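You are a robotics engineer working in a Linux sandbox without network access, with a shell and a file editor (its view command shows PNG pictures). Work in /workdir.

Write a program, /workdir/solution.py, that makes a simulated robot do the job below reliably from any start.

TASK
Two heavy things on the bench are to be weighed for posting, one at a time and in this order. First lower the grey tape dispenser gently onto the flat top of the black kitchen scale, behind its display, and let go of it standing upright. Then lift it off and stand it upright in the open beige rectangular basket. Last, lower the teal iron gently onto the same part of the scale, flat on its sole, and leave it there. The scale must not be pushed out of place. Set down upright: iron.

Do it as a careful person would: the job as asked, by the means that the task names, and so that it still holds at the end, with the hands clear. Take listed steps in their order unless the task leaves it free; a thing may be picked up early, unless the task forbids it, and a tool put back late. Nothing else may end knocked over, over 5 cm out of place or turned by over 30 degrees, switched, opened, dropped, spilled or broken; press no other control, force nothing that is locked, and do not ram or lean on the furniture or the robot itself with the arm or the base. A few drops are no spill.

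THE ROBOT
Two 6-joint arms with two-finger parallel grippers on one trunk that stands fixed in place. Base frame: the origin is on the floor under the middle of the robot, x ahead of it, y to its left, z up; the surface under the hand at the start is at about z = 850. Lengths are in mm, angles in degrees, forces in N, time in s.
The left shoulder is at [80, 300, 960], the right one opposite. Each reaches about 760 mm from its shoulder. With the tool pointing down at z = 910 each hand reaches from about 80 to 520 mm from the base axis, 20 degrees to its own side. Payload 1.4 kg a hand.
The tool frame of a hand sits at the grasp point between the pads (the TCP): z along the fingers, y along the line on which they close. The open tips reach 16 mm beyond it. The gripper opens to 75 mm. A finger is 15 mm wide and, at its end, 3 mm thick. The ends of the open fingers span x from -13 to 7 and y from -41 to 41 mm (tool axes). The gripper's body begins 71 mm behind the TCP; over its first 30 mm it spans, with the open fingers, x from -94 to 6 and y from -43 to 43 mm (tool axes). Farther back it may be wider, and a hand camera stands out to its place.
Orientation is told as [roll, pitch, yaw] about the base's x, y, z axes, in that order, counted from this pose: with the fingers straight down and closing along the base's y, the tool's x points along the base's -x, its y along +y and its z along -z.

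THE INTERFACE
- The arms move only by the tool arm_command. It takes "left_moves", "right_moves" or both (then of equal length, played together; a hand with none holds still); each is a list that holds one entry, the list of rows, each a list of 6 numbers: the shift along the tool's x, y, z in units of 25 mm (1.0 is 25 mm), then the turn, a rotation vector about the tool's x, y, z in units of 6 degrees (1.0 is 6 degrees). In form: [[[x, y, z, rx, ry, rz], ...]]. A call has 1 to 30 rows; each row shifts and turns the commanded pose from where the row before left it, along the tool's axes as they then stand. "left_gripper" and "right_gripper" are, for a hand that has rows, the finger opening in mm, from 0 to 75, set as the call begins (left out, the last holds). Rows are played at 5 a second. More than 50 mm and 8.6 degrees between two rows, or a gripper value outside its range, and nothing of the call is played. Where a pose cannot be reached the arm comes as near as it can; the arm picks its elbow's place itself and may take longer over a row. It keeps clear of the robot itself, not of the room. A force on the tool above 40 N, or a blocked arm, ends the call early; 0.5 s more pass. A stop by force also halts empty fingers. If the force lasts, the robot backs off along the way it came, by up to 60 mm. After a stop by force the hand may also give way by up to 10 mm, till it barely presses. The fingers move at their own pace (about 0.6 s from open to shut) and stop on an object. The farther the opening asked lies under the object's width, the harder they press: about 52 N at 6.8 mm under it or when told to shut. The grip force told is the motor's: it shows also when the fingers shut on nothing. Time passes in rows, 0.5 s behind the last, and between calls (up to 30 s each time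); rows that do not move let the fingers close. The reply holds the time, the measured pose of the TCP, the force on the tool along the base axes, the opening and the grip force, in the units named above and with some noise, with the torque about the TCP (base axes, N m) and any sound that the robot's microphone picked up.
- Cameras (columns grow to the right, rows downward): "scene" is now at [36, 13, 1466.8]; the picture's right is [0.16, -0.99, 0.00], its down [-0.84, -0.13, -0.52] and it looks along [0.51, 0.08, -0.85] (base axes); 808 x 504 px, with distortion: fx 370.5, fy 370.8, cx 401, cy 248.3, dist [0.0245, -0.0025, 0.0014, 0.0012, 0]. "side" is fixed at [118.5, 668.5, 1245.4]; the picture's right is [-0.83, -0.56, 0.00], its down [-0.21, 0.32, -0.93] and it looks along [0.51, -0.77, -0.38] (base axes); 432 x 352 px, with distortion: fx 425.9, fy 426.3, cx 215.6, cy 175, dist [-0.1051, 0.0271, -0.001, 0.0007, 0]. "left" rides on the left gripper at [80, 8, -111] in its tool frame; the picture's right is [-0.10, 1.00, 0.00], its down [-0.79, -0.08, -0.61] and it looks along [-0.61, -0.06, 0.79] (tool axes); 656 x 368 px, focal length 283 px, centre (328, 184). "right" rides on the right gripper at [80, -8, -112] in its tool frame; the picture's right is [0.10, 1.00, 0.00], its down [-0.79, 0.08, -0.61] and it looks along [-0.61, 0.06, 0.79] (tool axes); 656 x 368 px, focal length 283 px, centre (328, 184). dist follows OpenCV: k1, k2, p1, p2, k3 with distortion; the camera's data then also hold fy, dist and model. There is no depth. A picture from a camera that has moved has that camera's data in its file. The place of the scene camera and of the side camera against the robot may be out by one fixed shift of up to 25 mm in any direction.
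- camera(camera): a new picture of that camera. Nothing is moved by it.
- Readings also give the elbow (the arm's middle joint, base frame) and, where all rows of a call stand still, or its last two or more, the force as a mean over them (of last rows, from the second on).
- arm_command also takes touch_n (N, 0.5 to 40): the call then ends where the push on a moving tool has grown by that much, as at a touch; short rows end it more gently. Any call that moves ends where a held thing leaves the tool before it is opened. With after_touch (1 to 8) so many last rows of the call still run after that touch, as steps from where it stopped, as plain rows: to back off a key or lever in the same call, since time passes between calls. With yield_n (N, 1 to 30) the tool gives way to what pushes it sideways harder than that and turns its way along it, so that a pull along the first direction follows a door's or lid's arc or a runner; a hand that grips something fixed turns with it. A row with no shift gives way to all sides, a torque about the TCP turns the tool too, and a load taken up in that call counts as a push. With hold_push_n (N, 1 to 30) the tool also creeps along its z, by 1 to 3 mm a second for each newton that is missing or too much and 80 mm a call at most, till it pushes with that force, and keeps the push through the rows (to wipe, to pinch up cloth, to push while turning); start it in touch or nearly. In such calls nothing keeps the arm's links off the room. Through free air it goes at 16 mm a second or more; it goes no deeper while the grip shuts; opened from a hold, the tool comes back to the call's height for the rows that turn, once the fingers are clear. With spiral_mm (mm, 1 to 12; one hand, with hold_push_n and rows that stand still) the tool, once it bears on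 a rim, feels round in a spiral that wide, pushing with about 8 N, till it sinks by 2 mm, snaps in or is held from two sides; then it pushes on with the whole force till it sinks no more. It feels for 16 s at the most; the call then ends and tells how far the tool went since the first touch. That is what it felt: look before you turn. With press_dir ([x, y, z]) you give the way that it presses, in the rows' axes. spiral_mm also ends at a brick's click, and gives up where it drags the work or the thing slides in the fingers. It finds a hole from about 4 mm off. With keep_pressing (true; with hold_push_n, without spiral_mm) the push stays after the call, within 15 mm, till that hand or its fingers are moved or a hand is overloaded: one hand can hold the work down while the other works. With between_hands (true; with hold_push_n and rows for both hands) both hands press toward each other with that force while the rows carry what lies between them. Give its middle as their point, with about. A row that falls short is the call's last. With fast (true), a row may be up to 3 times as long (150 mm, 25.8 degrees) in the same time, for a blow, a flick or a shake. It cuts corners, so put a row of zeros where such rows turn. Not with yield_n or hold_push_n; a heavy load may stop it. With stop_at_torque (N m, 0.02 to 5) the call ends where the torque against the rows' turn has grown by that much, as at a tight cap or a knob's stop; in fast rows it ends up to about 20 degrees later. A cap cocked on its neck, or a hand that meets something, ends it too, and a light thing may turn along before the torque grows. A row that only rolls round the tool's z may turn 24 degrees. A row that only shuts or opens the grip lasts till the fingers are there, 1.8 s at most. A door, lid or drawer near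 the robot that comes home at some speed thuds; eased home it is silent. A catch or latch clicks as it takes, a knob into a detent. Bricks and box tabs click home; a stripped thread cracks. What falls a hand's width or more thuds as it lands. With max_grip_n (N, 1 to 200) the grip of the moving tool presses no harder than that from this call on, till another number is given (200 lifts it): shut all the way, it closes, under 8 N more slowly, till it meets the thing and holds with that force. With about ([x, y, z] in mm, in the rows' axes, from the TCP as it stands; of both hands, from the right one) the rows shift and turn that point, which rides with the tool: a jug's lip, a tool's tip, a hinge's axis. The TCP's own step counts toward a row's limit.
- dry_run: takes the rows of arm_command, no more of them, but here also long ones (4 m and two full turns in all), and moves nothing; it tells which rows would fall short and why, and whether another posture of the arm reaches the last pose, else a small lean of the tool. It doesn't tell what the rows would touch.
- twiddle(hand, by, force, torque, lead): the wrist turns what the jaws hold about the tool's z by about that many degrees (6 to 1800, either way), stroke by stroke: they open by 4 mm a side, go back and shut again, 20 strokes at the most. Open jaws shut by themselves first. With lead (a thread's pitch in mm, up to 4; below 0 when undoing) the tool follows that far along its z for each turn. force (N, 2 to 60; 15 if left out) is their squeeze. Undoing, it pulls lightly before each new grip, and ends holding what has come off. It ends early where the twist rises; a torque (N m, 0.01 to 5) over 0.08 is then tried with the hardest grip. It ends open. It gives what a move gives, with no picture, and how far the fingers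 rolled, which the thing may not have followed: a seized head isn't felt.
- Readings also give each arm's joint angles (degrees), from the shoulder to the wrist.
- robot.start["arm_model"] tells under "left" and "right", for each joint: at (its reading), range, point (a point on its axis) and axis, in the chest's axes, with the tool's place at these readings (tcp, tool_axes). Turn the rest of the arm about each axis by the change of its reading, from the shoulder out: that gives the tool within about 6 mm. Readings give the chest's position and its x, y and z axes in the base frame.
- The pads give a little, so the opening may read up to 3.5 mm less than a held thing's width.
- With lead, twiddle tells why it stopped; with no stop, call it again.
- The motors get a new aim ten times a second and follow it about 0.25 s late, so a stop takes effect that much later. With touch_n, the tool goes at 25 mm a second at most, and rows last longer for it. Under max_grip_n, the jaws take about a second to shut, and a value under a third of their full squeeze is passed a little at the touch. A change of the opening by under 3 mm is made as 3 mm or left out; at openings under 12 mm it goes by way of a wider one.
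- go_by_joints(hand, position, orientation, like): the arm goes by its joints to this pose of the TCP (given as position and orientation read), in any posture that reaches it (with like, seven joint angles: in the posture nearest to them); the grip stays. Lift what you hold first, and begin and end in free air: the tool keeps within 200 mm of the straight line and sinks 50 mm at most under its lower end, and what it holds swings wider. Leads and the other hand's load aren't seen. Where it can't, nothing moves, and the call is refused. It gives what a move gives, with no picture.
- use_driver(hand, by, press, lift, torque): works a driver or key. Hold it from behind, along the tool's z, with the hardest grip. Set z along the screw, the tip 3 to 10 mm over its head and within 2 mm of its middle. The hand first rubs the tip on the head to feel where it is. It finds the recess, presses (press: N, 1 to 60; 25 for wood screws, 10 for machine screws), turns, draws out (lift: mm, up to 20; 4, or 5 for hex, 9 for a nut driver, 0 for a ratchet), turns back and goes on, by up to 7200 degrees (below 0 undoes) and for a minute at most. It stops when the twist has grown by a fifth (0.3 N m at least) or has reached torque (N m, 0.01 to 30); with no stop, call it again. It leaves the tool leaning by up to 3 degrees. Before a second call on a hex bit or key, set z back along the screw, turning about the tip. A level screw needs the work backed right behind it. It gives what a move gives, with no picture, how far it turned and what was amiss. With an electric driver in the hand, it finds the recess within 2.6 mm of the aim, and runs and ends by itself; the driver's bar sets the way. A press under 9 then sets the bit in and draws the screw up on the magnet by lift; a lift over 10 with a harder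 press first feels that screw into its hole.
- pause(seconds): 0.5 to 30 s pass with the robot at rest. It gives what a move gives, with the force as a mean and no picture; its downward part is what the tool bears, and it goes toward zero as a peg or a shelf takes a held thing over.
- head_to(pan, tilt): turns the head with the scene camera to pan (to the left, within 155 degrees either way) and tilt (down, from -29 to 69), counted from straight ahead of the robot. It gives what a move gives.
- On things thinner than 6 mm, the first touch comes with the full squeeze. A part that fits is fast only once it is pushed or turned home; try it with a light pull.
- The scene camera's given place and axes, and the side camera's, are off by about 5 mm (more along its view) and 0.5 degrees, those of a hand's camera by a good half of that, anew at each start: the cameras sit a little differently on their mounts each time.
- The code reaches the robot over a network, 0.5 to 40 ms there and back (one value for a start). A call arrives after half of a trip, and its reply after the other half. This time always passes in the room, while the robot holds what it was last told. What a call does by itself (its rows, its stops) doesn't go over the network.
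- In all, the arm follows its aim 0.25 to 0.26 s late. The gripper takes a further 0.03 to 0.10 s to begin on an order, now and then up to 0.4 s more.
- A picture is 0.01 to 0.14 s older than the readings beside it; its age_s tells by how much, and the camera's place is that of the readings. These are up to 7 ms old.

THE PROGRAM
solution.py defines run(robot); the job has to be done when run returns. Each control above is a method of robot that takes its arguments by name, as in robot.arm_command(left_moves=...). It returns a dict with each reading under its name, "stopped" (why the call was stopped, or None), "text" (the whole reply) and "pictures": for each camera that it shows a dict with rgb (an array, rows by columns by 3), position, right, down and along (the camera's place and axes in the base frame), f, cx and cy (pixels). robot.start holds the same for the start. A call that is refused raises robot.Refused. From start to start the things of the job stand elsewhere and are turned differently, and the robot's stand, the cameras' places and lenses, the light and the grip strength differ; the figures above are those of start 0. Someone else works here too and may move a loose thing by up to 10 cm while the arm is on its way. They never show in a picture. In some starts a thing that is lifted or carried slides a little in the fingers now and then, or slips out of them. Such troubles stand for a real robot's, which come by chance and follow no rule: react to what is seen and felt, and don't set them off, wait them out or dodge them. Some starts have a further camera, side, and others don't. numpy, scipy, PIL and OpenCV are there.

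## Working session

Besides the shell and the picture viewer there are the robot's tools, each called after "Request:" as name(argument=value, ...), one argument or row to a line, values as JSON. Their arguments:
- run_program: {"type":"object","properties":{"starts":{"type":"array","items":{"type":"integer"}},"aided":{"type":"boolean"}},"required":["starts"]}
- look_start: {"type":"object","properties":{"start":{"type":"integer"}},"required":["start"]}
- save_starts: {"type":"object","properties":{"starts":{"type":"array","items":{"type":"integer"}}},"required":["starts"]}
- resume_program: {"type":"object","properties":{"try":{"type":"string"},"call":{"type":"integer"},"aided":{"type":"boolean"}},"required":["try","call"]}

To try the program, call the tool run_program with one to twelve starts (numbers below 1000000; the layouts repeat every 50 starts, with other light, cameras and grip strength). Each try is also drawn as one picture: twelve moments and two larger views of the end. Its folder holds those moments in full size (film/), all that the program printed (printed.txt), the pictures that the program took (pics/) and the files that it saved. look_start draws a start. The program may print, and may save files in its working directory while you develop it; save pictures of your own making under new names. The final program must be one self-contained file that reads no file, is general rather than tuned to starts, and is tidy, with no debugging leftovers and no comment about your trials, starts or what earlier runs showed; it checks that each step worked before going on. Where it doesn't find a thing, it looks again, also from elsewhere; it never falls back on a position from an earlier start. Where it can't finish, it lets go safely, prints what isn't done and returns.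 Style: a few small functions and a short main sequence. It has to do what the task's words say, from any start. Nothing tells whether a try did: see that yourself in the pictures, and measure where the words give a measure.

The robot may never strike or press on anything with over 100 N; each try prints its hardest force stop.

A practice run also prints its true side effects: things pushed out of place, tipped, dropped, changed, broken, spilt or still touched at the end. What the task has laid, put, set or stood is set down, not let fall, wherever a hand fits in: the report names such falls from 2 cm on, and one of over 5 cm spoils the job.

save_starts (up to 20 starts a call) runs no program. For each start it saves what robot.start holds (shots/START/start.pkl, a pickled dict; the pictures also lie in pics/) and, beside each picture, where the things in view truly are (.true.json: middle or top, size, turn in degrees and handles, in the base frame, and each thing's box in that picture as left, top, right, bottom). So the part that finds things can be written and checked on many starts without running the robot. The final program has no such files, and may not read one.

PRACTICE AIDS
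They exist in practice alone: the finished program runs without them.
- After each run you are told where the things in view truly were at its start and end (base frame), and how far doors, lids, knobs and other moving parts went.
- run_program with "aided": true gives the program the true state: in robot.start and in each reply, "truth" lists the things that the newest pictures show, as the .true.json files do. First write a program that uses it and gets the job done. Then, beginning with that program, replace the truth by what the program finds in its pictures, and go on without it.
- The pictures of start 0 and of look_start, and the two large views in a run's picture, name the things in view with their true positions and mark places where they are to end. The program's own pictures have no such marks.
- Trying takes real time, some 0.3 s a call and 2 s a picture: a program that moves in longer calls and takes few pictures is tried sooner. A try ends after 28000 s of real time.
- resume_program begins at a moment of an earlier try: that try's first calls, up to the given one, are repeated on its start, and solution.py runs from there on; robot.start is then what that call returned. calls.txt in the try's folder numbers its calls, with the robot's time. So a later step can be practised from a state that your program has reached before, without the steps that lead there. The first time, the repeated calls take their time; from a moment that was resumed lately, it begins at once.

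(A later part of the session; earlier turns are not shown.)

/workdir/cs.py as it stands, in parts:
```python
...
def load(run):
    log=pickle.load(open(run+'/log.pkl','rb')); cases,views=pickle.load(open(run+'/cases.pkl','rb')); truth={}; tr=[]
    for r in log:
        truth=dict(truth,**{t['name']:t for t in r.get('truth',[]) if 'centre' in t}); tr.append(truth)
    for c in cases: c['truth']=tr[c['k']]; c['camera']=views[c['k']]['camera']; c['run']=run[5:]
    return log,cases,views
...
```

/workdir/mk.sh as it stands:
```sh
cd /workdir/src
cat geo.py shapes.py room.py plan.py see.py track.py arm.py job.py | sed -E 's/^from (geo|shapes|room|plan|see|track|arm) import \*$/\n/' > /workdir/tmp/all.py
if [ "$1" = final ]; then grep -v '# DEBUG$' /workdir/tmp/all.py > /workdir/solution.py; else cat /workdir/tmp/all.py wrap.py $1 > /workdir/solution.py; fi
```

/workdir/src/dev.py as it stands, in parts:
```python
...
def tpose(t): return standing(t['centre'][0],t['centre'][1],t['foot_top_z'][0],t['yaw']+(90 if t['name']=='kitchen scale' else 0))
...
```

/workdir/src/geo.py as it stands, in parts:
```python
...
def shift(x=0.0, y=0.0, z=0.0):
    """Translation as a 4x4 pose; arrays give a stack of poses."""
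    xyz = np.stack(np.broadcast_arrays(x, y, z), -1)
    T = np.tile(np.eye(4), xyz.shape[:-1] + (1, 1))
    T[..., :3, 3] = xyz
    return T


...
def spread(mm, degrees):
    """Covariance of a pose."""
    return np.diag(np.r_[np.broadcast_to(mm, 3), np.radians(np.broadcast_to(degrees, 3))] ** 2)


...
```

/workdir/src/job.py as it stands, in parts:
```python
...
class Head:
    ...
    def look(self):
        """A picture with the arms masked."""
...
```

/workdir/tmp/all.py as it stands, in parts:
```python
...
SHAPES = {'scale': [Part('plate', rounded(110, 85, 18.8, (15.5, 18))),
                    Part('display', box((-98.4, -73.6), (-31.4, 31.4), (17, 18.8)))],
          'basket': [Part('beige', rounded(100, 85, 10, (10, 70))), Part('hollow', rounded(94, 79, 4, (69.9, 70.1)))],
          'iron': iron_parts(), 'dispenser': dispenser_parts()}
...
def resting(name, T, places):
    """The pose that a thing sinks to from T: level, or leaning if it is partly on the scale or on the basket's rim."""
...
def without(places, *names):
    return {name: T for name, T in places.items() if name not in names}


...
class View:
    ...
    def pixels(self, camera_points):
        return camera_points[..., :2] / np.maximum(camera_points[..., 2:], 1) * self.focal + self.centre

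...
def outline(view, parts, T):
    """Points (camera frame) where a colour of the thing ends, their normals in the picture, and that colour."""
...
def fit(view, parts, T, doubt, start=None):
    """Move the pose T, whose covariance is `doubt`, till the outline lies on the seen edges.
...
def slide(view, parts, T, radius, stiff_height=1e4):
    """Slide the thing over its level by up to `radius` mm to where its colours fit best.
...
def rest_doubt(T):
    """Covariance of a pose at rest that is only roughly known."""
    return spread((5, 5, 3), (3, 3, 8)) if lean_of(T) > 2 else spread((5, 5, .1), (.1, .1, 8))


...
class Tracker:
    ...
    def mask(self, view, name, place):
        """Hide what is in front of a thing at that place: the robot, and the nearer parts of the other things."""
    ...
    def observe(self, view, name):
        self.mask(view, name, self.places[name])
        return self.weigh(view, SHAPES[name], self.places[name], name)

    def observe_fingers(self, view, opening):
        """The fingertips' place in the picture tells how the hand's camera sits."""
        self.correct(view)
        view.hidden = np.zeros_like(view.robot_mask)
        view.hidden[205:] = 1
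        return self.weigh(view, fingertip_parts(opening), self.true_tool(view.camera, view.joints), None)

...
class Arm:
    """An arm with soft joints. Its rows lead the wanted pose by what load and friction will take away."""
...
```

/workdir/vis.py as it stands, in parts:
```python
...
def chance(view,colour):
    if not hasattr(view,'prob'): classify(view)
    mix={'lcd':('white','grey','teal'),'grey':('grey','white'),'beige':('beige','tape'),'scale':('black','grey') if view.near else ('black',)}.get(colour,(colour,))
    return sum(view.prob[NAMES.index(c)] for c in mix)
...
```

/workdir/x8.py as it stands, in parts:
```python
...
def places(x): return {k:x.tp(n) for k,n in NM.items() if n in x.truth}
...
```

```bash
cd /workdir && sed -n 1110,1390p solution.py
```

```text
def park(arm):
    """Rise straight out from between the things, and wait aside with open fingers."""
    height = arm.pose[2, 3]
    if height < 1050:
        arm.move(*(lifted(arm.side, arm.pose, z - height, range(0, 41, 5)) for z in (max(height, 1000), 1050)), step=20)
    arm.travel(PARKING[arm.side])
    arm.check(arm.aim_at(PARKING[arm.side]))
    if arm.opening < NEARLY_OPEN:
        arm.fingers(75)


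def examine(arm, name):
    """Look with the empty hand; the things around the named one show how the hand truly stands."""
    view, tracker = arm.look(), arm.tracker
    tracker.observe_fingers(view, arm.opening)
    seen = {other: tracker.observe(view, other) for other in without(tracker.places, name)}
    before, score = tracker.places[name], .4
    if name in FOOTPRINTS and not stands_on('basket', name, tracker.places):
        score = tracker.review(view, name, tracker.rivals(name, before))
    matched = tracker.observe(view, name)
    if not matched and score > .5:  # it is in view, but farther off than expected
        tracker.loosen(name, 16 * rest_doubt(before))
        matched = tracker.observe(view, name)
    if stands_on('basket', name, tracker.places):
        matched = matched or seen.get('basket')
    if not matched or score < .3 or gap(tracker.places[name], before)[0] > 20:
        raise Trouble(f'the {name} is not where it was')


def check_hold(arm, name):
    """Look at how the thing sits in the hand; returns how well each of the other things was seen at its place."""
    if not arm.holding:
        raise Trouble(f'the {name} is not in the hand')
    view, tracker = arm.look(), arm.tracker
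    tracker.correct(view)
    arm.hold = arm.hold or Hold(view, SHAPES[name], arm.pose, arm.grip, arm.opening)
    arm.grip = arm.hold.grip_in(view, arm.pose)
    tracker.put(name, arm.pose @ inv(arm.grip), 0)
    seen = {other: tracker.observe(view, other) for other in without(tracker.places, name)}
    tracker.put(name, arm.pose @ inv(arm.grip), 0)
    return seen


def clasp(arm, origin, grip):
    """Move in on a thing at `origin` and shut the fingers; if they meet a wider part under the grip, try a little higher."""
    way = [origin @ grip @ shift(z=-25), origin @ grip]
    for _ in range(3):
        arm.reach(*way, step=10)
        arm.grip = inv(origin) @ arm.pose
        arm.fingers(0)
        if arm.opening < arm.width + WIDTH_SLACK:
            return
        arm.grip, way = None, [shift(z=3) @ way[-1]]
        arm.fingers(75)


def take(arm, name, grip):
    """Close in on a thing, looking twice, and grip it; returns where it stood."""
    places = arm.tracker.places
    arm.travel(standoff(arm.side, places[name] @ grip, 130, places))
    examine(arm, name)
    arm.move(standoff(arm.side, places[name] @ grip, 60, places), step=20)
    examine(arm, name)
    origin, arm.width = places[name], width_at(name, grip)
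    clasp(arm, origin, grip)
    check_hold(arm, name)
    return origin


def lift(arm, name, T):
    """Take up the weight of the held thing and raise the tool to T."""
    weight, centre = WEIGHTS[name]
    arm.bear(weight * np.r_[1, apply(inv(arm.grip), [centre])[0]], 4)
    arm.move(T, step=12)
    check_hold(arm, name)


def carry(arm, head, name, support, spot):
    """Lift the held thing, take it over a spot of the support, and make sure that the support is still there."""
    places = arm.tracker.places

    def way():
        return carry_way(arm.side, name, arm.grip, places[name], place_of(support, places) @ spot, without(places, name))
    lift(arm, name, way()[0])
    poses = way()
    if support == 'basket':
        poses[-1] = basket_entry(arm.side, arm.grip, places[support] @ spot)[0]
    arm.move(*poses, step=25)
    if not check_hold(arm, name).get(support, True) and arm.tracker.observe(head.look(), support) == 0:
        raise Trouble(f'the {support} is not where it was')


def enter_basket(arm, name, spot):
    """Bring the held thing down past the rim; if it comes down on the rim, lift it, look and try again."""
    for margin in (0, 7, 14):
        way = basket_entry(arm.side, arm.grip, arm.tracker.places['basket'] @ spot, margin)
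        arm.reach(way[0], step=8)
        arm.move(*way[1:], step=7)
        if arm.pose[2, 3] < way[-1][2, 3] + 8:
            return
        arm.move(way[0], step=8)
        check_hold(arm, name)
    raise Trouble(f'the {name} does not go into the basket')


def lower(arm, T):
    """Lower the tool through the pose T till something stops it, and hand the weight over."""
    for depth in range(6, 120, 8):
        arm.move(shift(z=-depth) @ T, step=4)
        if arm.pose[2, 3] > T[2, 3] - depth + 3:
            break
    arm.bear(NO_LOAD, 10)


def deliver(arm, head, name, support, spot):
    """Stand the held thing on a spot of the support (or of the bench)."""
    if support == 'basket' and stands_on(support, name, arm.tracker.places):
        lift(arm, name, shift(z=15) @ arm.pose)
    else:
        carry(arm, head, name, support, spot)
        if support == 'basket':
            enter_basket(arm, name, spot)
    T = drawn_in(arm.side, place_of(support, arm.tracker.places) @ spot @ arm.grip)
    arm.reach(shift(z=10) @ T, step=10)
    lower(arm, T)
    if not arm.holding:
        raise Trouble(f'the {name} is not in the hand')


def let_go(arm, name):
    """Open the hand, draw it back and park it."""
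    tracker = arm.tracker
    arm.release()
    if arm.grip is not None:
        place = resting(name, arm.pose @ inv(arm.grip), tracker.places)
        tracker.put(name, place, rest_doubt(place))
    arm.grip = arm.hold = None
    near, far = (standoff(arm.side, arm.pose, back, tracker.places) for back in (60, 130))
    arm.move(shift(z=6) @ arm.pose @ shift(z=-20), shift(z=15) @ near, far, step=15)
    park(arm)


def put_back(arm, head, name, support, spot):
    """After a mishap, return the held thing to its old spot, or set it down where it is if that is inside the basket."""
    check_hold(arm, name)
    if in_basket(shift(z=-25) @ arm.tracker.places[name], arm.tracker.places):
        lower(arm, arm.pose)
    else:
        deliver(arm, head, name, support, spot)


def move_thing(arm, head, name, grip, support, spot):
    """Take a thing to a spot of the support, or back if that fails; returns whether it was the hand that set it down."""
    places = arm.tracker.places
    spot = inv(place_of(support, places)) @ spot
    try:
        origin = take(arm, name, grip)
        source = support_at(origin, places)
        origin = inv(place_of(source, places)) @ origin
        try:
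            deliver(arm, head, name, support, spot)
        except Trouble as trouble:
            report(trouble)
            put_back(arm, head, name, source, origin)
    except Trouble as trouble:
        report(trouble)
        if arm.grip is not None and arm.opening > 10:
            lower(arm, arm.pose)
    finally:
        set_down = arm.holding
        let_go(arm, name)
    return set_down


def plan_leg(arms, name, supports):
    """The arm, grip, support and spot for the next move; a thing that stands awkwardly is first turned on the bench."""
    places = arms['left'].tracker.places

    def route(side, *supports):
        return best_route(side, name, places, [(support, *SPOTS[support](name, places)) for support in supports])
    risk, grip, spot, side = min(((*route(side, *supports), side) for side in arms), key=lambda plan: plan[0])
    arm = arms[side]
    if risk > 1.2 and name == 'dispenser' and not support_at(places[name], places):
        detour = min(((*route(side, None, *supports), side) for side in arms), key=lambda plan: plan[0])
        if detour[0] < risk - .3:
            return arms[detour[3]], detour[1], None, detour[2]
    if supports[0] == 'basket':
        for back in (200, 130):
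            arm.travel(standoff(side, shift(z=20) @ spot @ grip, back, places))
            examine(arm, 'basket')
        risk, grip, spot = route(side, *supports)
    return arm, grip, supports[0], spot


def stands_well(name, support, places):
    """Whether a thing stands upright in the basket, or on the middle of the scale's pan."""
    local = inv(places[support]) @ places[name]
    return stands_on(support, name, places) and (support == 'basket' or np.hypot(local[0, 3] - PAN_MIDDLE, local[1, 3]) < 25)


def bring(arms, head, name, supports):
    """Stand a thing on the first of the supports, so that it can go on to the others."""
    for _ in range(10):
        try:
            arm, grip, support, spot = plan_leg(arms, name, supports)
            set_down = move_thing(arm, head, name, grip, support, spot)
        except Trouble as trouble:
            report(trouble)
            set_down = False
            for arm in arms.values():
                park(arm)
        head.survey(['scale', 'basket', name])
        if set_down and stands_well(name, supports[0], head.tracker.places):
            return
    raise Trouble(f'the {name} could not be stood on the {supports[0]}')


class Head:
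    """The scene camera."""

    def __init__(self, robot, tracker, arms):
        self.robot, self.tracker, self.arms = robot, tracker, arms

    def look(self):
        """A picture with the arms masked."""
        view = View(self.robot.camera(camera='scene')['pictures']['scene'])
        view.camera = 'scene'
        self.tracker.correct(view)
        view.hide([part for arm in self.arms.values() for part in arm.parts()], np.eye(4), 5)
        view.robot_mask = view.hidden.copy()
        return view

    def views(self):
        """Pictures of the bench: from the head, turned one way after another, and then from each hand."""
        for pan, tilt in HEAD_POSES:
            self.robot.head_to(pan=pan, tilt=tilt)
            yield self.look()
        for arm in self.arms.values():
            arm.travel(LOOKOUTS[arm.side])
            view = arm.look()
            park(arm)
            yield view

    def survey(self, names):
        """Find the things anew, looking again for those that are not found; returns the last picture."""
        for view in self.views():
            names = [name for name in names if not self.tracker.find(view, name)]
            if not names:
                return view
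        raise Trouble(f'the {names[0]} was not found')


def check_result(head, first_view, scale_before):
    """Make sure that what was done earlier still holds."""
    head.survey(['dispenser'])
    if not stands_well('dispenser', 'basket', head.tracker.places):
        raise Trouble('the dispenser does not stand in the basket any more')
    if gap(head.tracker.seen_from(first_view, 'scale'), scale_before)[0] > 20:
        raise Trouble('the scale is out of place')


def run(robot):
    tracker = Tracker()
    arms = {side: Arm(robot, side, tracker) for side in BASES}
    head = Head(robot, tracker, arms)
    steps = list(STEPS)
    try:
        for arm in arms.values():
            park(arm)
        first_view = head.survey(['scale', 'basket', 'iron', 'dispenser'])
        scale_before = tracker.seen_from(first_view, 'scale')
        while steps:
            bring(arms, head, *steps[0])
            steps.pop(0)
        check_result(head, first_view, scale_before)
    except (Trouble, robot.Refused) as trouble:
        report(trouble)
        for name, supports in steps:
            print(f'Not done: {name} to the {supports[0]}.')
```

```bash
cd /workdir && ls *.py *.sh | tr '\n' ' '; echo; cat src/wrap.py; sed -n 25,46p src/job.py; cat runs/062_start968236/pics/015_right.json
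```

```text
a1.py a2.py a3.py a4.py a5.py a6.py a7.py a8.py a9.py b1.py b2.py b3.py c1.py c2.py c3.py c4.py c5.py calib.py cs.py cstat.py d1.py d2.py d3.py d4.py d5.py d6.py d7.py d8.py data.py e1.py e2.py e3.py e4.py e5.py ed.py fin.py fr.py fr2.py hc.py kin.py lag.py lag2.py lag3.py lag4.py lag5.py lag6.py lg.py lj.py lj2.py mk.sh mkpairs.py mkset.py models.py mont.py o.sh ol.py ol2.py ol3.py olv.py p1.py p2.py q1.py q2.py q3.py q4.py q5.py q6.py q7.py q8.py rp.py s.sh showc.py solution.py t1.py t2.py t3.py t4.py t5.py t6.py tab.py vis.py vs.py vw.py x1.py x2.py x3.py x4.py x5.py x6.py x7.py x8.py xlib.py 


# ---- development wrapper
import sys, pickle, traceback
np.set_printoptions(precision=1, suppress=True, linewidth=220)
_NM = {'scale': 'kitchen scale', 'iron': 'iron', 'dispenser': 'tape dispenser', 'basket': 'scrap basket'}
class _Spy:
    def __init__(s, robot):
        s.robot = robot; s.start = robot.start; s.Refused = robot.Refused; s.log = []; s.truth = {}; s.t = 0; s.keep(robot.start)
    def keep(s, r):
        s.log.append(r); s.t = r.get('t', s.t); s.truth.update({t['name']: t for t in r.get('truth', []) if 'centre' in t})
        odd = [(k, v) for k, v in r.items() if 'sound' in k or 'hear' in k or 'reach' in k or 'micro' in k]
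        if r.get('stopped') or odd: print('   !!', s.t, r.get('stopped'), odd)
        return r
    def __getattr__(s, name):
        def call(**kw):
            r = getattr(s.robot, name)(**kw); r['call'] = (name, kw); return s.keep(r)
        return call
def _true(name):
    t = _spy.truth.get(_NM[name])
    return t and standing(t['centre'][0], t['centre'][1], t['foot_top_z'][0], t['yaw'] + 90 * (name == 'scale'))
def note(label, tracker, arm=None, view=None, grip=None, goal=None, seen=None, pose=None):
    o = f'{len(_spy.log) - 1:3d} {_spy.t:5.1f} {label:18s}'
    _spy.log[-1].setdefault('notes', []).append((label, {k: v.copy() for k, v in tracker.places.items()}, view.pose if view else pose, arm and arm.pose))
    if view is not None: d = tracker.debug; o += f' m{d[1]:.2f} n{d[2]:3d} x{d[4]:4.1f} d{d[3][:3]}'
    if grip is not None:
        g = inv(tracker.places[label.split()[1]]) @ arm.pose; o += f' w{arm.opening:.0f} grip{g[:3, 3]} rot{np.degrees(rotvec(g @ inv(grip)))}'
    if seen is not None: o += ' seen ' + ' '.join(f'{k[:2]}{v:.1f}' for k, v in seen.items() if v is not None)
    if goal is not None: e = offset(arm.pose, goal); o += f' off{e[:3]} {np.degrees(e[3:])}'
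    for n in (tracker.places if view is not None or arm is None else []):
        T = _true(n)
        if T is not None and (n in label or arm is None or n == 'scale'):
            o += f' |{n[:2]}{(tracker.places[n] - T)[:3, 3].round().astype(int)}{wrap(yaw_of(tracker.places[n]) - yaw_of(T), 180):.0f}'
            if arm is None and _spy.truth[_NM[n]]['tilt'] + lean_of(tracker.places[n]) > 2: o += f' LEAN{lean_of(tracker.places[n]):.0f}/{_spy.truth[_NM[n]]["tilt"]}'
            if n in label: o += f' z{T[2, 3]:.0f} t{_spy.truth[_NM[n]]["tilt"]}'
    S = _true('scale')
    if S is not None:
        _spy.scale0 = getattr(_spy, 'scale0') if 'scale0' in vars(_spy) else S
        d = gap(S, _spy.scale0)
        if d[0] > 1.5 or d[1] > 1.5: o += f' SCALE{d[0]:.0f}/{d[1]:.0f}'; _spy.scale0 = S
    print(o)
_run = run
def run(robot):
    global _spy
    sys.stdout = open('out.txt', 'w', buffering=1); _spy = _Spy(robot)
    try: _run(_spy)
    except Exception: traceback.print_exc(file=sys.stdout)
    finally: print('END', _spy.t); pickle.dump(_spy.log, open('log.pkl', 'wb'))

def examine(arm, name):
    """Look with the empty hand; the things around the named one show how the hand truly stands."""
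    view, tracker = arm.look(), arm.tracker
    tracker.observe_fingers(view, arm.opening)
    seen = {other: tracker.observe(view, other) for other in without(tracker.places, name)}
    before, score = tracker.places[name], .4
    if name in FOOTPRINTS and not stands_on('basket', name, tracker.places):
        score = tracker.review(view, name, tracker.rivals(name, before))
        print('      review', tracker.reviewed) if tracker.reviewed[3] or score < .7 else 0  # DEBUG
    matched = tracker.observe(view, name)
    if not matched and score > .5:  # it is in view, but farther off than expected
        tracker.loosen(name, 16 * rest_doubt(before))
        matched = tracker.observe(view, name)
    if stands_on('basket', name, tracker.places):
        matched = matched or seen.get('basket')
    note('examine ' + name, tracker, arm, view)  # DEBUG
    if not matched or score < .3 or gap(tracker.places[name], before)[0] > 20:
        raise Trouble(f'the {name} is not where it was')


def check_hold(arm, name):
{"position": [470.2, -107.8, 1005.4], "right": [-0.9879, -0.1389, -0.0685], "down": [-0.0961, 0.2024, 0.9746], "along": [-0.1215, 0.9695, -0.2133], "f": 283.4, "cx": 328.0, "cy": 184.0, "age_s": 0.042}
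```

```bash
cd /workdir && cat rp.py; echo ------; cat d7.py; echo -----; cat d8.py; echo; grep -n "DEBUG" src/track.py src/job.py src/see.py; ls runs/*/log.pkl | wc -l; ls -d runs/05[5-9]* runs/06* | head -70 | tr '\n' ' '
```

```text
# replays a logged run through a built solution file; pickles (view, tracker state) at every observe/review/observe_held: rp.py SOLUTION RUN...
import sys,pickle,glob,copy,importlib.util,os,io,contextlib
import numpy as np
from multiprocessing import Pool
class Refused(Exception): pass
class End(BaseException): pass
class Fake:
    Refused=Refused
    def __init__(s,log): s.log=log; s.start=log[0]; s.k=0
    def __getattr__(s,name):
        def call(**kw):
            if s.k+1>=len(s.log) or s.log[s.k+1]['call'][0]!=name: raise End(f'diverged at {s.k+1} {name}')
            s.k+=1; r=dict(s.log[s.k]); r.pop('notes',None); return r
        return call
def job(a):
    sol,run=a
    spec=importlib.util.spec_from_file_location('sol',sol); m=importlib.util.module_from_spec(spec); spec.loader.exec_module(m)
    log=pickle.load(open(run+'/log.pkl','rb')); fake=Fake(log); cases=[]; views={}
    def state(t): return dict(places={k:v.copy() for k,v in t.places.items()},errors={k:v.copy() for k,v in t.errors.items()},doubt=t.doubt.copy())
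    init=m.View.__init__
    def vinit(s,p,woods=None):
        s.woods=[w.copy() for w in woods] if woods is not None else None; s.k=fake.k; init(s,p,woods)
    m.View.__init__=vinit
    def wrapm(meth):
        f=getattr(m.Tracker,meth)
        def g(t,view,name,*rest):
            st=state(t); r=f(t,view,name,*rest)
            views[view.k]=dict(camera=view.camera,woods=view.woods,joints=getattr(view,'joints',None),mask=np.packbits(view.robot_mask))
            cases.append(dict(k=view.k,meth=meth,name=name,state=st,rest=rest,result=r,debug=getattr(t,'debug',None),caller=sys._getframe(1).f_code.co_name,caller2=sys._getframe(2).f_code.co_name))
            return r
        setattr(m.Tracker,meth,g)
    for meth in ('observe','review','observe_held','find'): wrapm(meth)
    m.note=lambda *a,**k:None
    why='end'
    with contextlib.redirect_stdout(io.StringIO()):
        try: m._run(fake)
        except End as e: why=str(e)
    pickle.dump((cases,views),open(run+'/cases.pkl','wb'))
    return f'{run} {why} {fake.k}/{len(log)-1} cases {len(cases)}'
if __name__=='__main__':
    with Pool(2) as P:
        for o in P.imap(job,[(sys.argv[1],r) for a in sys.argv[2:] for r in sorted(glob.glob('runs/'+a+'*'))]): print(o,flush=True)
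------
import re
from ed import sub
sub('see.py','''    near = evidence[:, np.abs(steps) < 1.6].max(1)
    return (peak * steps).sum(1) / (peak.sum(1) + 1e-9), like.max(1) / (like.max(1) + .03), float(np.mean(near / (near + .03)))
''','''    near = evidence[:, np.abs(steps) < 1.6].max(1)
    matched = np.average(near / (near + .03), weights=1 + KNOB_WEIGHT * view.close_up * (colours == 'deep'))
    return (peak * steps).sum(1) / (peak.sum(1) + 1e-9), like.max(1) / (like.max(1) + .03), float(matched)
''')
sub('see.py','''        self.chance = colour_chances(self.log, 'dist' not in picture, [] if woods is None else woods)''','''        self.close_up = 'dist' not in picture
        self.chance = colour_chances(self.log, self.close_up, [] if woods is None else woods)''')
sub('see.py',''''pink': (.35, -.8, .3, .15, .15, .4)}
''',''''pink': (.35, -.8, .3, .15, .15, .4)}
KNOB_WEIGHT = 3  # extra weight, from near, of the iron's deep teal knobs: its glossy flanks take on the colours around them
''')
sub('job.py','''    moved = gap(tracker.places[name], before)[0] > 20 or score < .3
    matched = tracker.observe(view, name) or (seen.get('basket') if stands_on('basket', name, tracker.places) else score > .5)
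''','''    matched = tracker.observe(view, name)
    if not matched and score > .5:
        tracker.loosen(name, 16 * rest_doubt(before))
        matched = tracker.observe(view, name)
    moved = gap(tracker.places[name], before)[0] > 20 or score < .3
    matched = matched or stands_on('basket', name, tracker.places) and seen.get('basket')
''')
-----
# the looks at the dispenser and the basket: d8.py SRC OUT
import sys; sys.path.insert(0,sys.argv[1])
import job as J, copy, pickle, glob, numpy as np
from job import standing, inv, gap, support_at
from multiprocessing import Pool
J.note=J.print=lambda *a,**k:None
class Rob:
    def camera(s,camera): return s.cur
def trial(c,move):
    n=c['name']; t=copy.deepcopy(c['t']); a=J.Arm.__new__(J.Arm); a.robot=Rob(); a.robot.cur=c['reply']; a.side=c['side']; a.tracker=t; a.mount=c['mount']; a.opening=c['opening']; a.woods=list(c['woods'])
    if move is not None: t.places[n]=t.places[n]@standing(*move[:2],0,move[2])
    t.reviewed=(0,0,0,0)
    try: J.examine(a,n); ok=True
    except J.Trouble: ok=False
    return ok,t.debug[1],t.debug[2],t.debug[4],t.reviewed[1],t.reviewed[2],t.places[n]
def go(f):
    out=[]; rng=np.random.default_rng(len(f)+sum(map(ord,f)))
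    for c in pickle.load(open(f,'rb')):
        if c['name']=='iron': continue
        r=trial(c,None); out.append((c['run'],c['k'],None,r[:6],c['e0'],c['name'],r[6]))
        d=rng.uniform(15,60); ang=rng.uniform(0,6.3); mv=(d*np.cos(ang),d*np.sin(ang),rng.uniform(-15,15))
        if not r[0] or np.hypot(*c['e0'][:2])>12 or c['name']=='basket' or support_at(c['t'].places['dispenser'],c['t'].places): continue
        q=trial(c,mv); out.append((c['run'],c['k'],mv,q[:6],np.r_[(inv(r[6])@q[6])[:2,3],gap(r[6],q[6])[1]]))
    return out
if __name__=='__main__':
    with Pool(2) as P: R=sum(P.map(go,sorted(glob.glob('tmp/ex_*.pkl')),1),[])
    pickle.dump(R,open(sys.argv[2],'wb')); print(len(R))

src/track.py:72:        self.debug = (name, matched, count, change, change @ inv(doubt) @ change, found)  # DEBUG
src/track.py:113:        self.reviewed = (name, round(least, 2), round(score, 2), changed, np.round(gap(T, held)))  # DEBUG
src/job.py:34:        print('      review', tracker.reviewed) if tracker.reviewed[3] or score < .7 else 0  # DEBUG
src/job.py:41:    note('examine ' + name, tracker, arm, view)  # DEBUG
src/job.py:51:    before = arm.grip  # DEBUG
src/job.py:58:    tracker.debug = (name, *arm.hold.debug)  # DEBUG
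src/job.py:59:    note('held ' + name, tracker, arm, view, before, seen=seen)  # DEBUG
src/job.py:72:        print('   !! wide', arm.opening, arm.grip[:3, 3])  # DEBUG
src/job.py:109:    note('over', arm.tracker, arm, goal=poses[-1])  # DEBUG
src/job.py:119:        note('above', arm.tracker, arm, goal=way[0])  # DEBUG
src/job.py:121:        note('in', arm.tracker, arm, goal=way[-1])  # DEBUG
src/job.py:135:    note('touch', arm.tracker, arm, goal=T)  # DEBUG
src/job.py:137:    note('borne', arm.tracker, arm, goal=T)  # DEBUG
src/job.py:150:    note('near', arm.tracker, arm, goal=shift(z=10) @ T)  # DEBUG
src/job.py:163:    note('relaxed', tracker, arm, goal=arm.pose)  # DEBUG
src/job.py:213:            print('PLAN turn', round(risk, 2), round(detour[0], 2), detour[1][:3, 3], round(180 - lean_of(detour[1])))  # DEBUG
src/job.py:220:    local = inv(places[supports[0]]) @ spot  # DEBUG
src/job.py:221:    print('PLAN', side, name, supports, round(risk, 2), grip[:3, 3], round(180 - lean_of(grip)), 'spot', local[:2, 3], round(yaw_of(local)))  # DEBUG
src/job.py:278:            note('survey', self.tracker, pose=view.pose)  # DEBUG
src/see.py:267:        self.debug = (scores.max(), len(self.points), best, 0)  # DEBUG
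118
runs/055_start40 runs/055_start41 runs/055_start42 runs/055_start43 runs/055_start44 runs/055_start45 runs/055_start46 runs/055_start47 runs/055_start48 runs/055_start49 runs/056_start120907 runs/056_start243609 runs/056_start318704 runs/056_start477356 runs/056_start52801 runs/056_start590023 runs/056_start66005 runs/056_start731200 runs/056_start859158 runs/056_start904452 runs/058_start157764 runs/058_start271028 runs/058_start380156 runs/058_start44211 runs/058_start461398 runs/058_start536687 runs/058_start629912 runs/058_start715306 runs/058_start803513 runs/058_start998017 runs/059_start715306 runs/060_start715306 runs/061_start173515 runs/061_start204856 runs/061_start356946 runs/061_start410218 runs/061_start528310 runs/061_start612473 runs/061_start690816 runs/061_start749634 runs/061_start85289 runs/061_start937151 runs/062_start179441 runs/062_start280644 runs/062_start300002 runs/062_start391848 runs/062_start411207 runs/062_start523412 runs/062_start634619 runs/062_start745825 runs/062_start857030 runs/062_start968236 
```

```bash
cd /workdir && cp -r src old/src_ctx11a && sh mk.sh && python -m py_compile solution.py && echo built
```

```text
built
```

Request:
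run_program(
  starts=[968236],
  aided=true,
)

```text
start 968236: the program ran to its end; ended at 341 s after 128 calls; force stops 0; side effects: none; picture: runs/063_start968236/film.png
truly, at the start (base frame, mm): tape dispenser middle [441.0, 131.0, 886.0], turned -87.0 degrees; kitchen scale pan top [478.0, -100.0, 868.0], turned -90.0 degrees; scrap basket top [699.0, 37.0, 856.0], turned 76.0 degrees; iron middle [454.0, -337.0, 926.0], turned -162.0 degrees; felt square middle [442.0, 338.0, 851.0], its own corners [[350.0, 448.0, 851.0], [331.0, 252.0, 851.0], [528.0, 232.0, 852.0], [548.0, 428.0, 851.0]], 100% lying open; kitchen scale tare button middle [374.0, -155.0, 869.0], slid to -0.0 (shut 0.0, open 2.0); iron heat dial middle [440.0, -342.0, 929.0], turned to 0.0 degrees (shut 0.0, open 270.0); kitchen scale middle [460.0, -100.0, 859.0], turned -90.0 degrees; linen square middle [715.0, 336.0, 851.0], its own corners [[606.0, 433.0, 852.0], [615.0, 238.0, 851.0], [812.0, 246.0, 853.0], [803.0, 440.0, 853.0]], 100% lying open; tailors chalk drawer middle [536.0, -53.0, 688.0], slid to 0.0 (shut 0.0, open 382.0); drum carder crank middle [546.0, 620.0, 996.0], turned to 0.0 degrees (shut 0.0, open 360.0); scrap basket middle [699.0, 37.0, 885.0], turned 76.0 degrees; drum carder drum middle [650.0, 620.0, 960.0], turned to 0.0 degrees (shut 0.0, open 360.0)
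truly, at the end (base frame, mm): tape dispenser middle [441.0, 131.0, 886.0], turned -87.0 degrees; kitchen scale pan top [478.0, -100.0, 868.0], turned -90.0 degrees; scrap basket top [699.0, 37.0, 856.0], turned 76.0 degrees; iron middle [454.0, -337.0, 926.0], turned -162.0 degrees; iron heat dial middle [440.0, -342.0, 929.0], turned to 0.0 degrees (shut 0.0, open 270.0); drum carder crank middle [546.0, 620.0, 996.0], turned to 0.0 degrees (shut 0.0, open 360.0); foil board middle [170.0, -750.0, 852.0], turned -180.0 degrees; felt square middle [442.0, 338.0, 851.0], its own corners [[350.0, 448.0, 851.0], [331.0, 252.0, 851.0], [528.0, 232.0, 852.0], [548.0, 428.0, 851.0]], 100% lying open; embossing mill crank middle [50.0, -833.0, 1001.0], turned to 0.0 degrees (shut 0.0, open 1080.0); drum carder drum middle [650.0, 620.0, 960.0], turned to 0.0 degrees (shut 0.0, open 360.0); wool feed board middle [470.0, 820.0, 862.0], turned -90.0 degrees; kitchen scale tare button middle [374.0, -155.0, 869.0], slid to -0.0 (shut 0.0, open 2.0)
truly, parts that move: kitchen scale tare button slides from 0 (shut) to 2 (open) mm: -0 at the start, -0 to -0 on the way, -0 at the end; iron heat dial turns from 0 (shut) to 270 (open) degrees: 0 at the start, 0 to 0 on the way, 0 at the end; tailors chalk drawer slides from 0 (shut) to 382 (open) mm: 0 at the start, 0 to 0 on the way, 0 at the end; drum carder crank turns from 0 (shut) to 360 (open) degrees: 0 at the start, 0 to 0 on the way, 0 at the end; drum carder drum turns from 0 (shut) to 360 (open) degrees: 0 at the start, 0 to 0 on the way, 0 at the end; embossing mill crank turns from 0 (shut) to 1080 (open) degrees: 0 at the start, 0 to 0 on the way, 0 at the end
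```

```bash
cd /workdir && cp old/final_061.py solution.py; cut -c1-200 runs/063_start968236/out.txt | head -60
```

```text
  8  18.7 survey             |sc[  2 -19   0]-0 |ba[  4 -18   0]0 |ir[  2 -22   0]1 |di[  4 -15   0]0
PLAN right dispenser ['scale', 'basket'] 0.83 [10.  0. 23.] 40 spot [18.  0.] -115
      review ('dispenser', np.float64(0.32), np.float64(0.59), np.True_, array([49.,  2.]))
 11  33.6 examine dispenser  m0.55 n226 x 0.2 d[-0.3 -5.3 -0.3] |sc[  2 -19   0]-0 |di[-5 35  0]-5 z850 t0
Trouble: the dispenser is not where it was.
 13  36.5 relaxed            off[0. 0. 0.] [ 0. -0.  0.]
 20  53.8 survey             |sc[  2 -19   0]-0 |ba[  3 -18   0]0 |ir[  1 -22   0]1 |di[  4 -15   0]0
PLAN right dispenser ['scale', 'basket'] 0.82 [10.  0. 23.] 40 spot [18.  0.] -115
      review ('dispenser', np.float64(0.31), np.float64(0.6), np.True_, array([54.,  2.]))
 23  65.3 examine dispenser  m0.56 n221 x 0.2 d[-0.4 -4.8 -0.3] |sc[  2 -19   0]-0 |di[-5 36  0]-5 z850 t0
Trouble: the dispenser is not where it was.
 25  68.3 relaxed            off[0. 0. 0.] [0. 0. 0.]
 32  85.5 survey             |sc[  1 -19   0]-0 |ba[  3 -18   0]0 |ir[  1 -22   0]1 |di[  3 -15   0]0
PLAN right dispenser ['scale', 'basket'] 0.81 [10.  0. 23.] 40 spot [18. -0.] -115
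      review ('dispenser', np.float64(0.28), np.float64(0.64), np.True_, array([55.,  2.]))
 35  97.0 examine dispenser  m0.60 n219 x 0.1 d[-0.4 -3.7 -0.8] |sc[  1 -19   0]-0 |di[-6 37  0]-5 z850 t0
Trouble: the dispenser is not where it was.
 37 100.0 relaxed            off[0. 0. 0.] [-0. -0.  0.]
 44 117.2 survey             |sc[  1 -19   0]-0 |ba[  2 -18   0]0 |ir[  1 -22   0]1 |di[  3 -15   0]0
PLAN right dispenser ['scale', 'basket'] 0.81 [10.  0. 23.] 40 spot [18.  0.] -115
      review ('dispenser', np.float64(0.26), np.float64(0.65), np.True_, array([54.,  3.]))
 47 128.8 examine dispenser  m0.59 n218 x 0.1 d[-0.1 -3.1 -0.3] |sc[  1 -19   0]-0 |di[-7 38  0]-5 z850 t0
Trouble: the dispenser is not where it was.
 49 131.7 relaxed            off[0. 0. 0.] [ 0.  0. -0.]
 56 148.9 survey             |sc[  1 -19   0]-0 |ba[  2 -18   0]0 |ir[  1 -22   0]1 |di[  3 -15   0]0
PLAN right dispenser ['scale', 'basket'] 0.81 [10.  0. 23.] 40 spot [18.  0.] -115
      review ('dispenser', np.float64(0.25), np.float64(0.65), np.True_, array([55.,  3.]))
 59 160.6 examine dispenser  m0.59 n217 x 0.1 d[-0.1 -3.2 -0.2] |sc[  1 -19   0]-0 |di[-6 38  0]-5 z850 t0
Trouble: the dispenser is not where it was.
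 61 163.5 relaxed            off[0. 0. 0.] [ 0. -0.  0.]
 68 180.8 survey             |sc[  1 -19   0]-0 |ba[  2 -18   0]-0 |ir[  1 -23   0]1 |di[  3 -15   0]0
PLAN right dispenser ['scale', 'basket'] 0.81 [10.  0. 23.] 40 spot [18.  0.] -115
      review ('dispenser', np.float64(0.27), np.float64(0.64), np.True_, array([55.,  3.]))
 71 192.4 examine dispenser  m0.58 n216 x 0.1 d[-0.1 -3.3 -0. ] |sc[  1 -19   0]-0 |di[-6 38  0]-5 z850 t0
Trouble: the dispenser is not where it was.
 73 195.3 relaxed            off[0. 0. 0.] [-0.  0.  0.]
 80 212.6 survey             |sc[  1 -19   0]-0 |ba[  2 -19   0]0 |ir[  0 -23   0]1 |di[  3 -15   0]0
PLAN right dispenser ['scale', 'basket'] 0.81 [10.  0. 23.] 40 spot [18. -0.] -115
      review ('dispenser', np.float64(0.26), np.float64(0.66), np.True_, array([56.,  2.]))
 83 224.5 examine dispenser  m0.59 n217 x 0.1 d[-0.1 -3.3 -0.3] |sc[  1 -19   0]-0 |di[-7 38  0]-5 z850 t0
Trouble: the dispenser is not where it was.
 85 227.4 relaxed            off[0. 0. 0.] [-0.  0.  0.]
 92 244.7 survey             |sc[  0 -19   0]-0 |ba[  2 -19   0]0 |ir[  0 -23   0]1 |di[  3 -15   0]0
PLAN right dispenser ['scale', 'basket'] 0.81 [10.  0. 23.] 40 spot [18.  0.] -115
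      review ('dispenser', np.float64(0.23), np.float64(0.62), np.True_, array([56.,  3.]))
 95 256.2 examine dispenser  m0.56 n217 x 0.1 d[-0.2 -3.5  0.5] |sc[  0 -19   0]-0 |di[-7 39  0]-5 z850 t0
Trouble: the dispenser is not where it was.
 97 259.2 relaxed            off[0. 0. 0.] [0. 0. 0.]
104 276.5 survey             |sc[  0 -19   0]-0 |ba[  2 -19   0]-0 |ir[  0 -23   0]1 |di[  3 -15   0]0
PLAN right dispenser ['scale', 'basket'] 0.81 [10.  0. 23.] 40 spot [18.  0.] -115
      review ('dispenser', np.float64(0.22), np.float64(0.65), np.True_, array([57.,  4.]))
107 288.4 examine dispenser  m0.59 n217 x 0.1 d[-0.2 -2.6 -0.3] |sc[  0 -19   0]-0 |di[-8 38  0]-5 z850 t0
Trouble: the dispenser is not where it was.
109 291.3 relaxed            off[0. 0. 0.] [ 0.  0. -0.]
116 308.6 survey             |sc[  0 -19   0]-0 |ba[  1 -19   0]-0 |ir[  0 -23   0]1 |di[  3 -15   0]0
PLAN right dispenser ['scale', 'basket'] 0.82 [10.  0. 23.] 40 spot [18. -0.] -115
      review ('dispenser', np.float64(0.23), np.float64(0.65), np.True_, array([56.,  2.]))
119 320.5 examine dispenser  m0.59 n214 x 0.1 d[-0.1 -3.1 -0.2] |sc[  0 -19   0]-0 |di[-7 39  0]-5 z850 t0
Trouble: the dispenser is not where it was.
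121 323.4 relaxed            off[0. 0. 0.] [-0. -0. -0.]
```

```bash
cd /workdir && grep -l "ex_" *.py; echo; cat d5.py; echo ----; cat d6.py; ls tmp/ex_*.pkl | wc -l; du -sh tmp runs; df -h . | tail -1; nproc; free -g | head -2
```

```text
d4.py
d6.py
d8.py
ol3.py

import pickle,sys,numpy as np
np.set_printoptions(precision=2, suppress=True, linewidth=170)
R=pickle.load(open(sys.argv[1],'rb'))
G=[r for r in R if r[2] is None]; B=[r for r in R if r[2] is not None]
print('good',len(G),'ok',sum(r[3][0] for r in G)); 
for r in sorted(G,key=lambda r:r[3][1])[:12]: print(r[0],r[1],np.array(r[3],float),np.round(r[4]))
wrong=[r for r in B if np.hypot(*r[4][:2])>10]
print('moved',len(B),'left wrong',len(wrong),'accepted wrong',sum(r[3][0] for r in wrong))
for r in wrong:
    if r[3][0]: print('ACC',r[0],r[1],np.round(r[2]),np.array(r[3],float),np.round(r[4]))
near=[r for r in wrong if not r[3][0] and .22<r[3][1]<.35 and r[3][3]<30]
print('would newly pass the outline test',len(near))
for r in near[:25]: print(r[0],r[1],np.round(r[2]),np.array(r[3],float),np.round(r[4]))
----
import sys; sys.path.insert(0,"src")
import pickle,glob,numpy as np
ds=[]
for f in sorted(glob.glob('tmp/ex_*.pkl')):
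    for c in pickle.load(open(f,'rb')):
        d=np.hypot(*c['e0'][:2])
        if d>14: ds.append((c['name'][:2],int(d)))
print(sorted(ds))
34
1.2G	tmp
5.5G	runs
/dev/vda        252G  8.3G   73G  11% /
2
               total        used        free      shared  buff/cache   available
Mem:               3           0           3           0           0           3
```

```bash
cd /workdir && cat ol3.py; ls tmp/ex_*.pkl | tr '\n' ' '; cat d4.py | head -30
```

```text
# open-loop replay: the logged pictures and joint readings through the present perception. ol.py [-v] RUN...
import sys; sys.path.insert(0,'src')
from dev import *
import job as J, copy
from multiprocessing import Pool
J.note=lambda *a,**k:None; J.Arm.holding=True
J.print=lambda *a,**k:None
class Rob:
    def camera(s,camera): return s.cur
def go(run):
    log=pickle.load(open(run+'/log.pkl','rb')); rob=Rob(); rob.start=log[0]; t=Tracker(); arms={s:J.Arm(rob,s,t) for s in BASES}; head=J.Head(rob,t,arms); truth={}; ev=[]; last='dispenser'; cur=None; cases=[]; pending=None; npic=0; first_view=None
    def err(n,ref='scale'):
        if NM[n] not in truth or n not in t.places: return np.full(4,np.nan)
        T,S=tpose(truth[NM[n]]),tpose(truth[NM[ref]]); P,Q=t.places[n],t.places[ref]
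        if n=='dispenser': P=P@shift(z=36); T=T.copy(); T[:3,3]=truth[NM[n]]['centre']
        return np.r_[((P-Q)-(T-S))[:3,3],wrap(yaw_of(P)-yaw_of(T),180 if n=='basket' else 360)]
    for k,r in enumerate(log[1:],1):
        for x in r.get('truth',[]):
            if 'centre' in x: truth[x['name']]=x
            elif x['name']=='scrap basket': truth[x['name']]=dict(x,centre=x['top'],foot_top_z=[850])
        name,kw=r['call']; rob.cur=r; labels=[n[0] for n in r.get('notes',[])]
        for s,a in arms.items():
            if kw.get(s+'_gripper')==0: a.grip=inv(t.places[last])@a.pose; a.hold=None; cur=a
            if 'left_position' in r and name!='camera' and (s+'_moves' in kw or kw.get('hand')==s): a.read(r); cur=a
        if name=='camera':
            npic+=1
            if npic>LIMIT: break
        for label in labels or (['carry'] if name=='camera' and kw['camera']=='scene' else []):
            w=label.split()
            if label=='survey':
                if kw.get('camera')!='scene': continue
                first=log[k-1]['call'][1].get('pan')==-5
                if first: pending=['scale','basket','iron','dispenser'] if not t.places else ['scale','basket',last if not (k>len(log)-3 and len(log[k-2].get('notes',[]))) else 'dispenser']
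                v=head.look()
                for n in list(pending):
                    t.reviewed=None; t.debug=None; f=t.find(v,n); ev.append((k,'find',n,f,t.reviewed,t.debug and t.debug[1:3],err(n),truth.get(NM[n],{}).get('tilt',0),lean_of(t.places[n]) if n in t.places else 0))
                    if f: pending.remove(n)
                if not pending and first_view is None: first_view=v; before=t.seen_from(v,'scale'); old=t.places['scale']
            elif label=='carry':
                sup='basket' if support_at(t.places[last],t.places)=='basket' else 'scale'; m=t.observe(head.look(),sup); ev.append((k,'carry',sup,m,t.debug[1:3]))
            elif w[0]=='examine':
                last=w[1] if w[1]!='basket' else last; e0=err(w[1]); t.reviewed=None
                a=arms[kw['camera']]; cases.append(dict(run=run[5:],k=k,name=w[1],reply=r,t=copy.deepcopy(t),side=a.side,mount=a.mount,opening=a.opening,woods=list(a.woods),e0=e0,truth=copy.deepcopy(truth)))
                try: J.examine(arms[kw['camera']],w[1]); ok=True
                except J.Trouble: ok=False
                ev.append((k,'examine',w[1],ok,t.reviewed,t.debug[1:3],err(w[1]),e0))
            elif w[0]=='held':
                a=arms[kw['camera']]; g=a.grip; seen=J.check_hold(a,w[1]); over=support_at(t.places[w[1]],t.places)
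                ev.append((k,'held',w[1],over,seen,t.debug[1:4],err(w[1],'basket' if over=='basket' else 'scale'),truth[NM[w[1]]]['tilt'],lean_of(t.places[w[1]]),wrap(err(w[1])[3]-err('basket')[3],180)))
            elif label=='relaxed':
                if cur.grip is not None:
                    left=resting(last,cur.pose@inv(cur.grip),t.places); t.put(last,left,rest_doubt(left))
                cur.grip=cur.hold=None
    pickle.dump(cases,open('tmp/ex_'+run[5:]+'.pkl','wb'))
    0 and print(run[5:], 'new', np.round(gap(t.seen_from(first_view,'scale'),before),1), 'old', np.round(gap(t.places['scale'],old),1), flush=True)
    return run[5:],ev
LIMIT=400
if __name__=='__main__':
    with Pool(2) as P: R=P.map(go,[r for a in sys.argv[2:] for r in sorted(glob.glob('runs/'+a+'*'))],1)
    pickle.dump(R,open('tmp/'+sys.argv[1]+'.pkl','wb'))
tmp/ex_040_start57.pkl tmp/ex_040_start61.pkl tmp/ex_040_start63.pkl tmp/ex_040_start65.pkl tmp/ex_040_start67.pkl tmp/ex_041_start100.pkl tmp/ex_041_start101.pkl tmp/ex_041_start102.pkl tmp/ex_041_start103.pkl tmp/ex_041_start104.pkl tmp/ex_041_start105.pkl tmp/ex_041_start106.pkl tmp/ex_041_start107.pkl tmp/ex_041_start108.pkl tmp/ex_041_start109.pkl tmp/ex_042_start103.pkl tmp/ex_042_start110.pkl tmp/ex_042_start111.pkl tmp/ex_042_start112.pkl tmp/ex_042_start113.pkl tmp/ex_042_start114.pkl tmp/ex_042_start115.pkl tmp/ex_042_start116.pkl tmp/ex_042_start117.pkl tmp/ex_042_start118.pkl tmp/ex_042_start119.pkl tmp/ex_044_start23.pkl tmp/ex_044_start25.pkl tmp/ex_049_start123.pkl tmp/ex_049_start165.pkl tmp/ex_049_start166.pkl tmp/ex_049_start173.pkl tmp/ex_049_start73.pkl tmp/ex_049_start78.pkl # the looks at the iron, with the belief as logged and with the belief displaced (as if the iron had been moved)
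import sys; sys.path.insert(0,'src')
from dev import *
import job as J, copy
from multiprocessing import Pool
J.note=J.print=lambda *a,**k:None
class Rob:
    def camera(s,camera): return s.cur
def trial(c,move):
    t=copy.deepcopy(c['t']); a=J.Arm.__new__(J.Arm); a.robot=Rob(); a.robot.cur=c['reply']; a.side=c['side']; a.tracker=t; a.mount=c['mount']; a.opening=c['opening']; a.woods=list(c['woods'])
    if move is not None: t.places['iron']=t.places['iron']@standing(*move[:2],0,move[2])
    t.reviewed=(0,0,0,0)
    try: J.examine(a,'iron'); ok=True
    except J.Trouble: ok=False
    return ok,t.debug[1],t.debug[2],t.debug[4],t.reviewed[1],t.reviewed[2],t.places['iron']
def go(f):
    out=[]; rng=np.random.default_rng(len(f)+sum(map(ord,f)))
    for c in pickle.load(open(f,'rb')):
        if c['name']!='iron': continue
        r=trial(c,None); out.append((c['run'],c['k'],None,r[:6],c['e0']))
        if not r[0] or np.hypot(*c['e0'][:2])>12: continue
        for i in range(4):
            d=rng.uniform(15,100); ang=rng.uniform(0,6.3) if i<3 else rng.choice([0,np.pi]); mv=(d*np.cos(ang),d*np.sin(ang),rng.uniform(-15,15)*(i%2==0))
            q=trial(c,mv); out.append((c['run'],c['k'],mv,q[:6],np.r_[(inv(r[6])@q[6])[:2,3],gap(r[6],q[6])[1]]))
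    return out
if __name__=='__main__':
    with Pool(2) as P: R=sum(P.map(go,sorted(glob.glob('tmp/ex_*.pkl')),1),[])
    pickle.dump(R,open(sys.argv[1],'wb')); print(len(R))
```

```bash
cd /workdir && python ol3.py o63 063_ && cat > f1.py <<'E'
import sys; sys.path.insert(0,'src')
from dev import *
import job as J, copy
J.note=J.print=lambda *a,**k:None
class Rob:
    def camera(s,camera): return s.cur
c=pickle.load(open('tmp/ex_063_start968236.pkl','rb'))[int(sys.argv[1])]
t=copy.deepcopy(c['t']); a=J.Arm.__new__(J.Arm); a.robot=Rob(); a.robot.cur=c['reply']; a.side=c['side']; a.tracker=t; a.mount=c['mount']; a.opening=c['opening']; a.woods=list(c['woods'])
v=a.look(); print('fingers',t.observe_fingers(v,a.opening))
for o in without(t.places,'dispenser'): print(o,t.observe(v,o),t.debug[1:3])
print('woods',a.woods)
B=t.places['dispenser']; Tt=tpose(c['truth']['tape dispenser']); print(B[:3,3],Tt[:3,3])
ims=[]
for x in (0,-15,-30,-45,-60):
    T=resting('dispenser',B@shift(x),t.places); t.mask(v,'dispenser',T)
    F,_,m,n=fit(v,SHAPES['dispenser'],T,rest_doubt(T)+spread(4,1.5)); s=slide(v,SHAPES['dispenser'],F,0)[1]
    print(x,'fit',np.round(F[:3,3]-Tt[:3,3]),round(m,2),n,round(s,2))
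    p,nn,col=outline(v,SHAPES['dispenser'],F); im=cv2.resize(v.rgb[:190,270:420,::-1],None,fx=3,fy=3,interpolation=cv2.INTER_CUBIC)
    for q,cc in zip(v.pixels(p),col): cv2.circle(im,(int((q[0]-270+.5)*3),int((q[1]+.5)*3)),1,{'grey':(0,0,255),'tape':(0,255,0),'black':(255,0,0)}[cc],-1)
    ims.append(im)
ch=np.dstack([v.chance['black'],v.chance['tape'],v.chance['grey'].clip(0,1)])[:190,270:420]
ims=[ims[0],ims[1],ims[3],cv2.resize((ch*255).astype(np.uint8),None,fx=3,fy=3)]
cv2.imwrite('tmp/m4.png',np.hstack(ims))
hue=np.dstack([v.log[...,0]-v.log[...,1],v.log[...,1]-v.log[...,2],v.log.mean(2)])-a.woods[-1]
for y in range(20,170,8): print(y,hue[y,355].round(2),hue[y,385 if y<100 else 355].round(2), hue[y,318 if y<100 else 308].round(2))
E
python f1.py 0
```

```text
fingers 0.8056646004629632
scale None (0.0, 0)
basket None (0.0, 0)
iron None (0.0, 0)
woods [array([0.3, 0.4, 4.8], dtype=float32)]
[445.4 116.1 850. ] [441. 131. 850.]
0 fit [ -1. -10.  -0.] 0.38 277 -0.21
-15 fit [-2.  2.  3.] 0.5 267 0.05
-30 fit [-2. 13.  2.] 0.53 251 0.17
-45 fit [-2. 32.  1.] 0.53 223 0.28
-60 fit [-3. 39. -4.] 0.54 219 0.24
20 [ 0.   0.1 -0.3] [-0.  -0.  -0.1] [ 0.2  0.8 -1.4]
28 [ 0.2  0.6 -1.6] [-0.   0.  -0.1] [ 0.1  0.1 -1.1]
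36 [ 0.1  0.1 -1.1] [ 0.1  0.5 -1.4] [ 0. -0. -1.]
44 [ 0.1  0.  -1. ] [ 0.  -0.1 -0.8] [-0.1 -0.3 -0.8]
52 [-0.1 -0.3 -0.7] [-0.  -0.2 -0.8] [-0.2 -0.4 -0.4]
60 [-0.3 -0.4  0.2] [-0.1 -0.3 -0.5] [-0.2 -0.4 -0.1]
68 [-0.3 -0.4 -0.1] [-0.2 -0.4 -0.3] [-0.3 -0.4  0. ]
76 [-0.1  0.4 -1.3] [-0.2 -0.4 -0.2] [-0.3 -0.4  0.2]
84 [-0.1  0.3 -0.6] [-0.1 -0.2  0.1] [-0.2 -0.4  0.1]
92 [-0.1  0.3 -0.5] [ 0.   0.  -0.2] [-0.2 -0.3 -0.9]
100 [-0.1  0.  -0.4] [-0.1  0.  -0.4] [-0.3 -0.4  0.1]
108 [-0.1  0.1 -1.1] [-0.1  0.1 -1.1] [-0.3 -0.4  0.1]
116 [ 0.1  0.  -2. ] [ 0.1  0.  -2. ] [-0.2 -0.4 -0.7]
124 [-0.3 -0.4 -0.1] [-0.3 -0.4 -0.1] [-0.2 -0.4 -0.5]
132 [-0.2 -0.4 -0.2] [-0.2 -0.4 -0.2] [-0.3 -0.4  0.1]
140 [-0.   0.   0.1] [-0.   0.   0.1] [-0.3 -0.4  0.1]
148 [-0.1  0.2  0.3] [-0.1  0.2  0.3] [-0.2 -0.4 -0.5]
156 [-0.1  0.1  0.4] [-0.1  0.1  0.4] [-0.2 -0.4 -0.5]
164 [-0.1  0.1  0.4] [-0.1  0.1  0.4] [-0.1  0.1  0.4]
```

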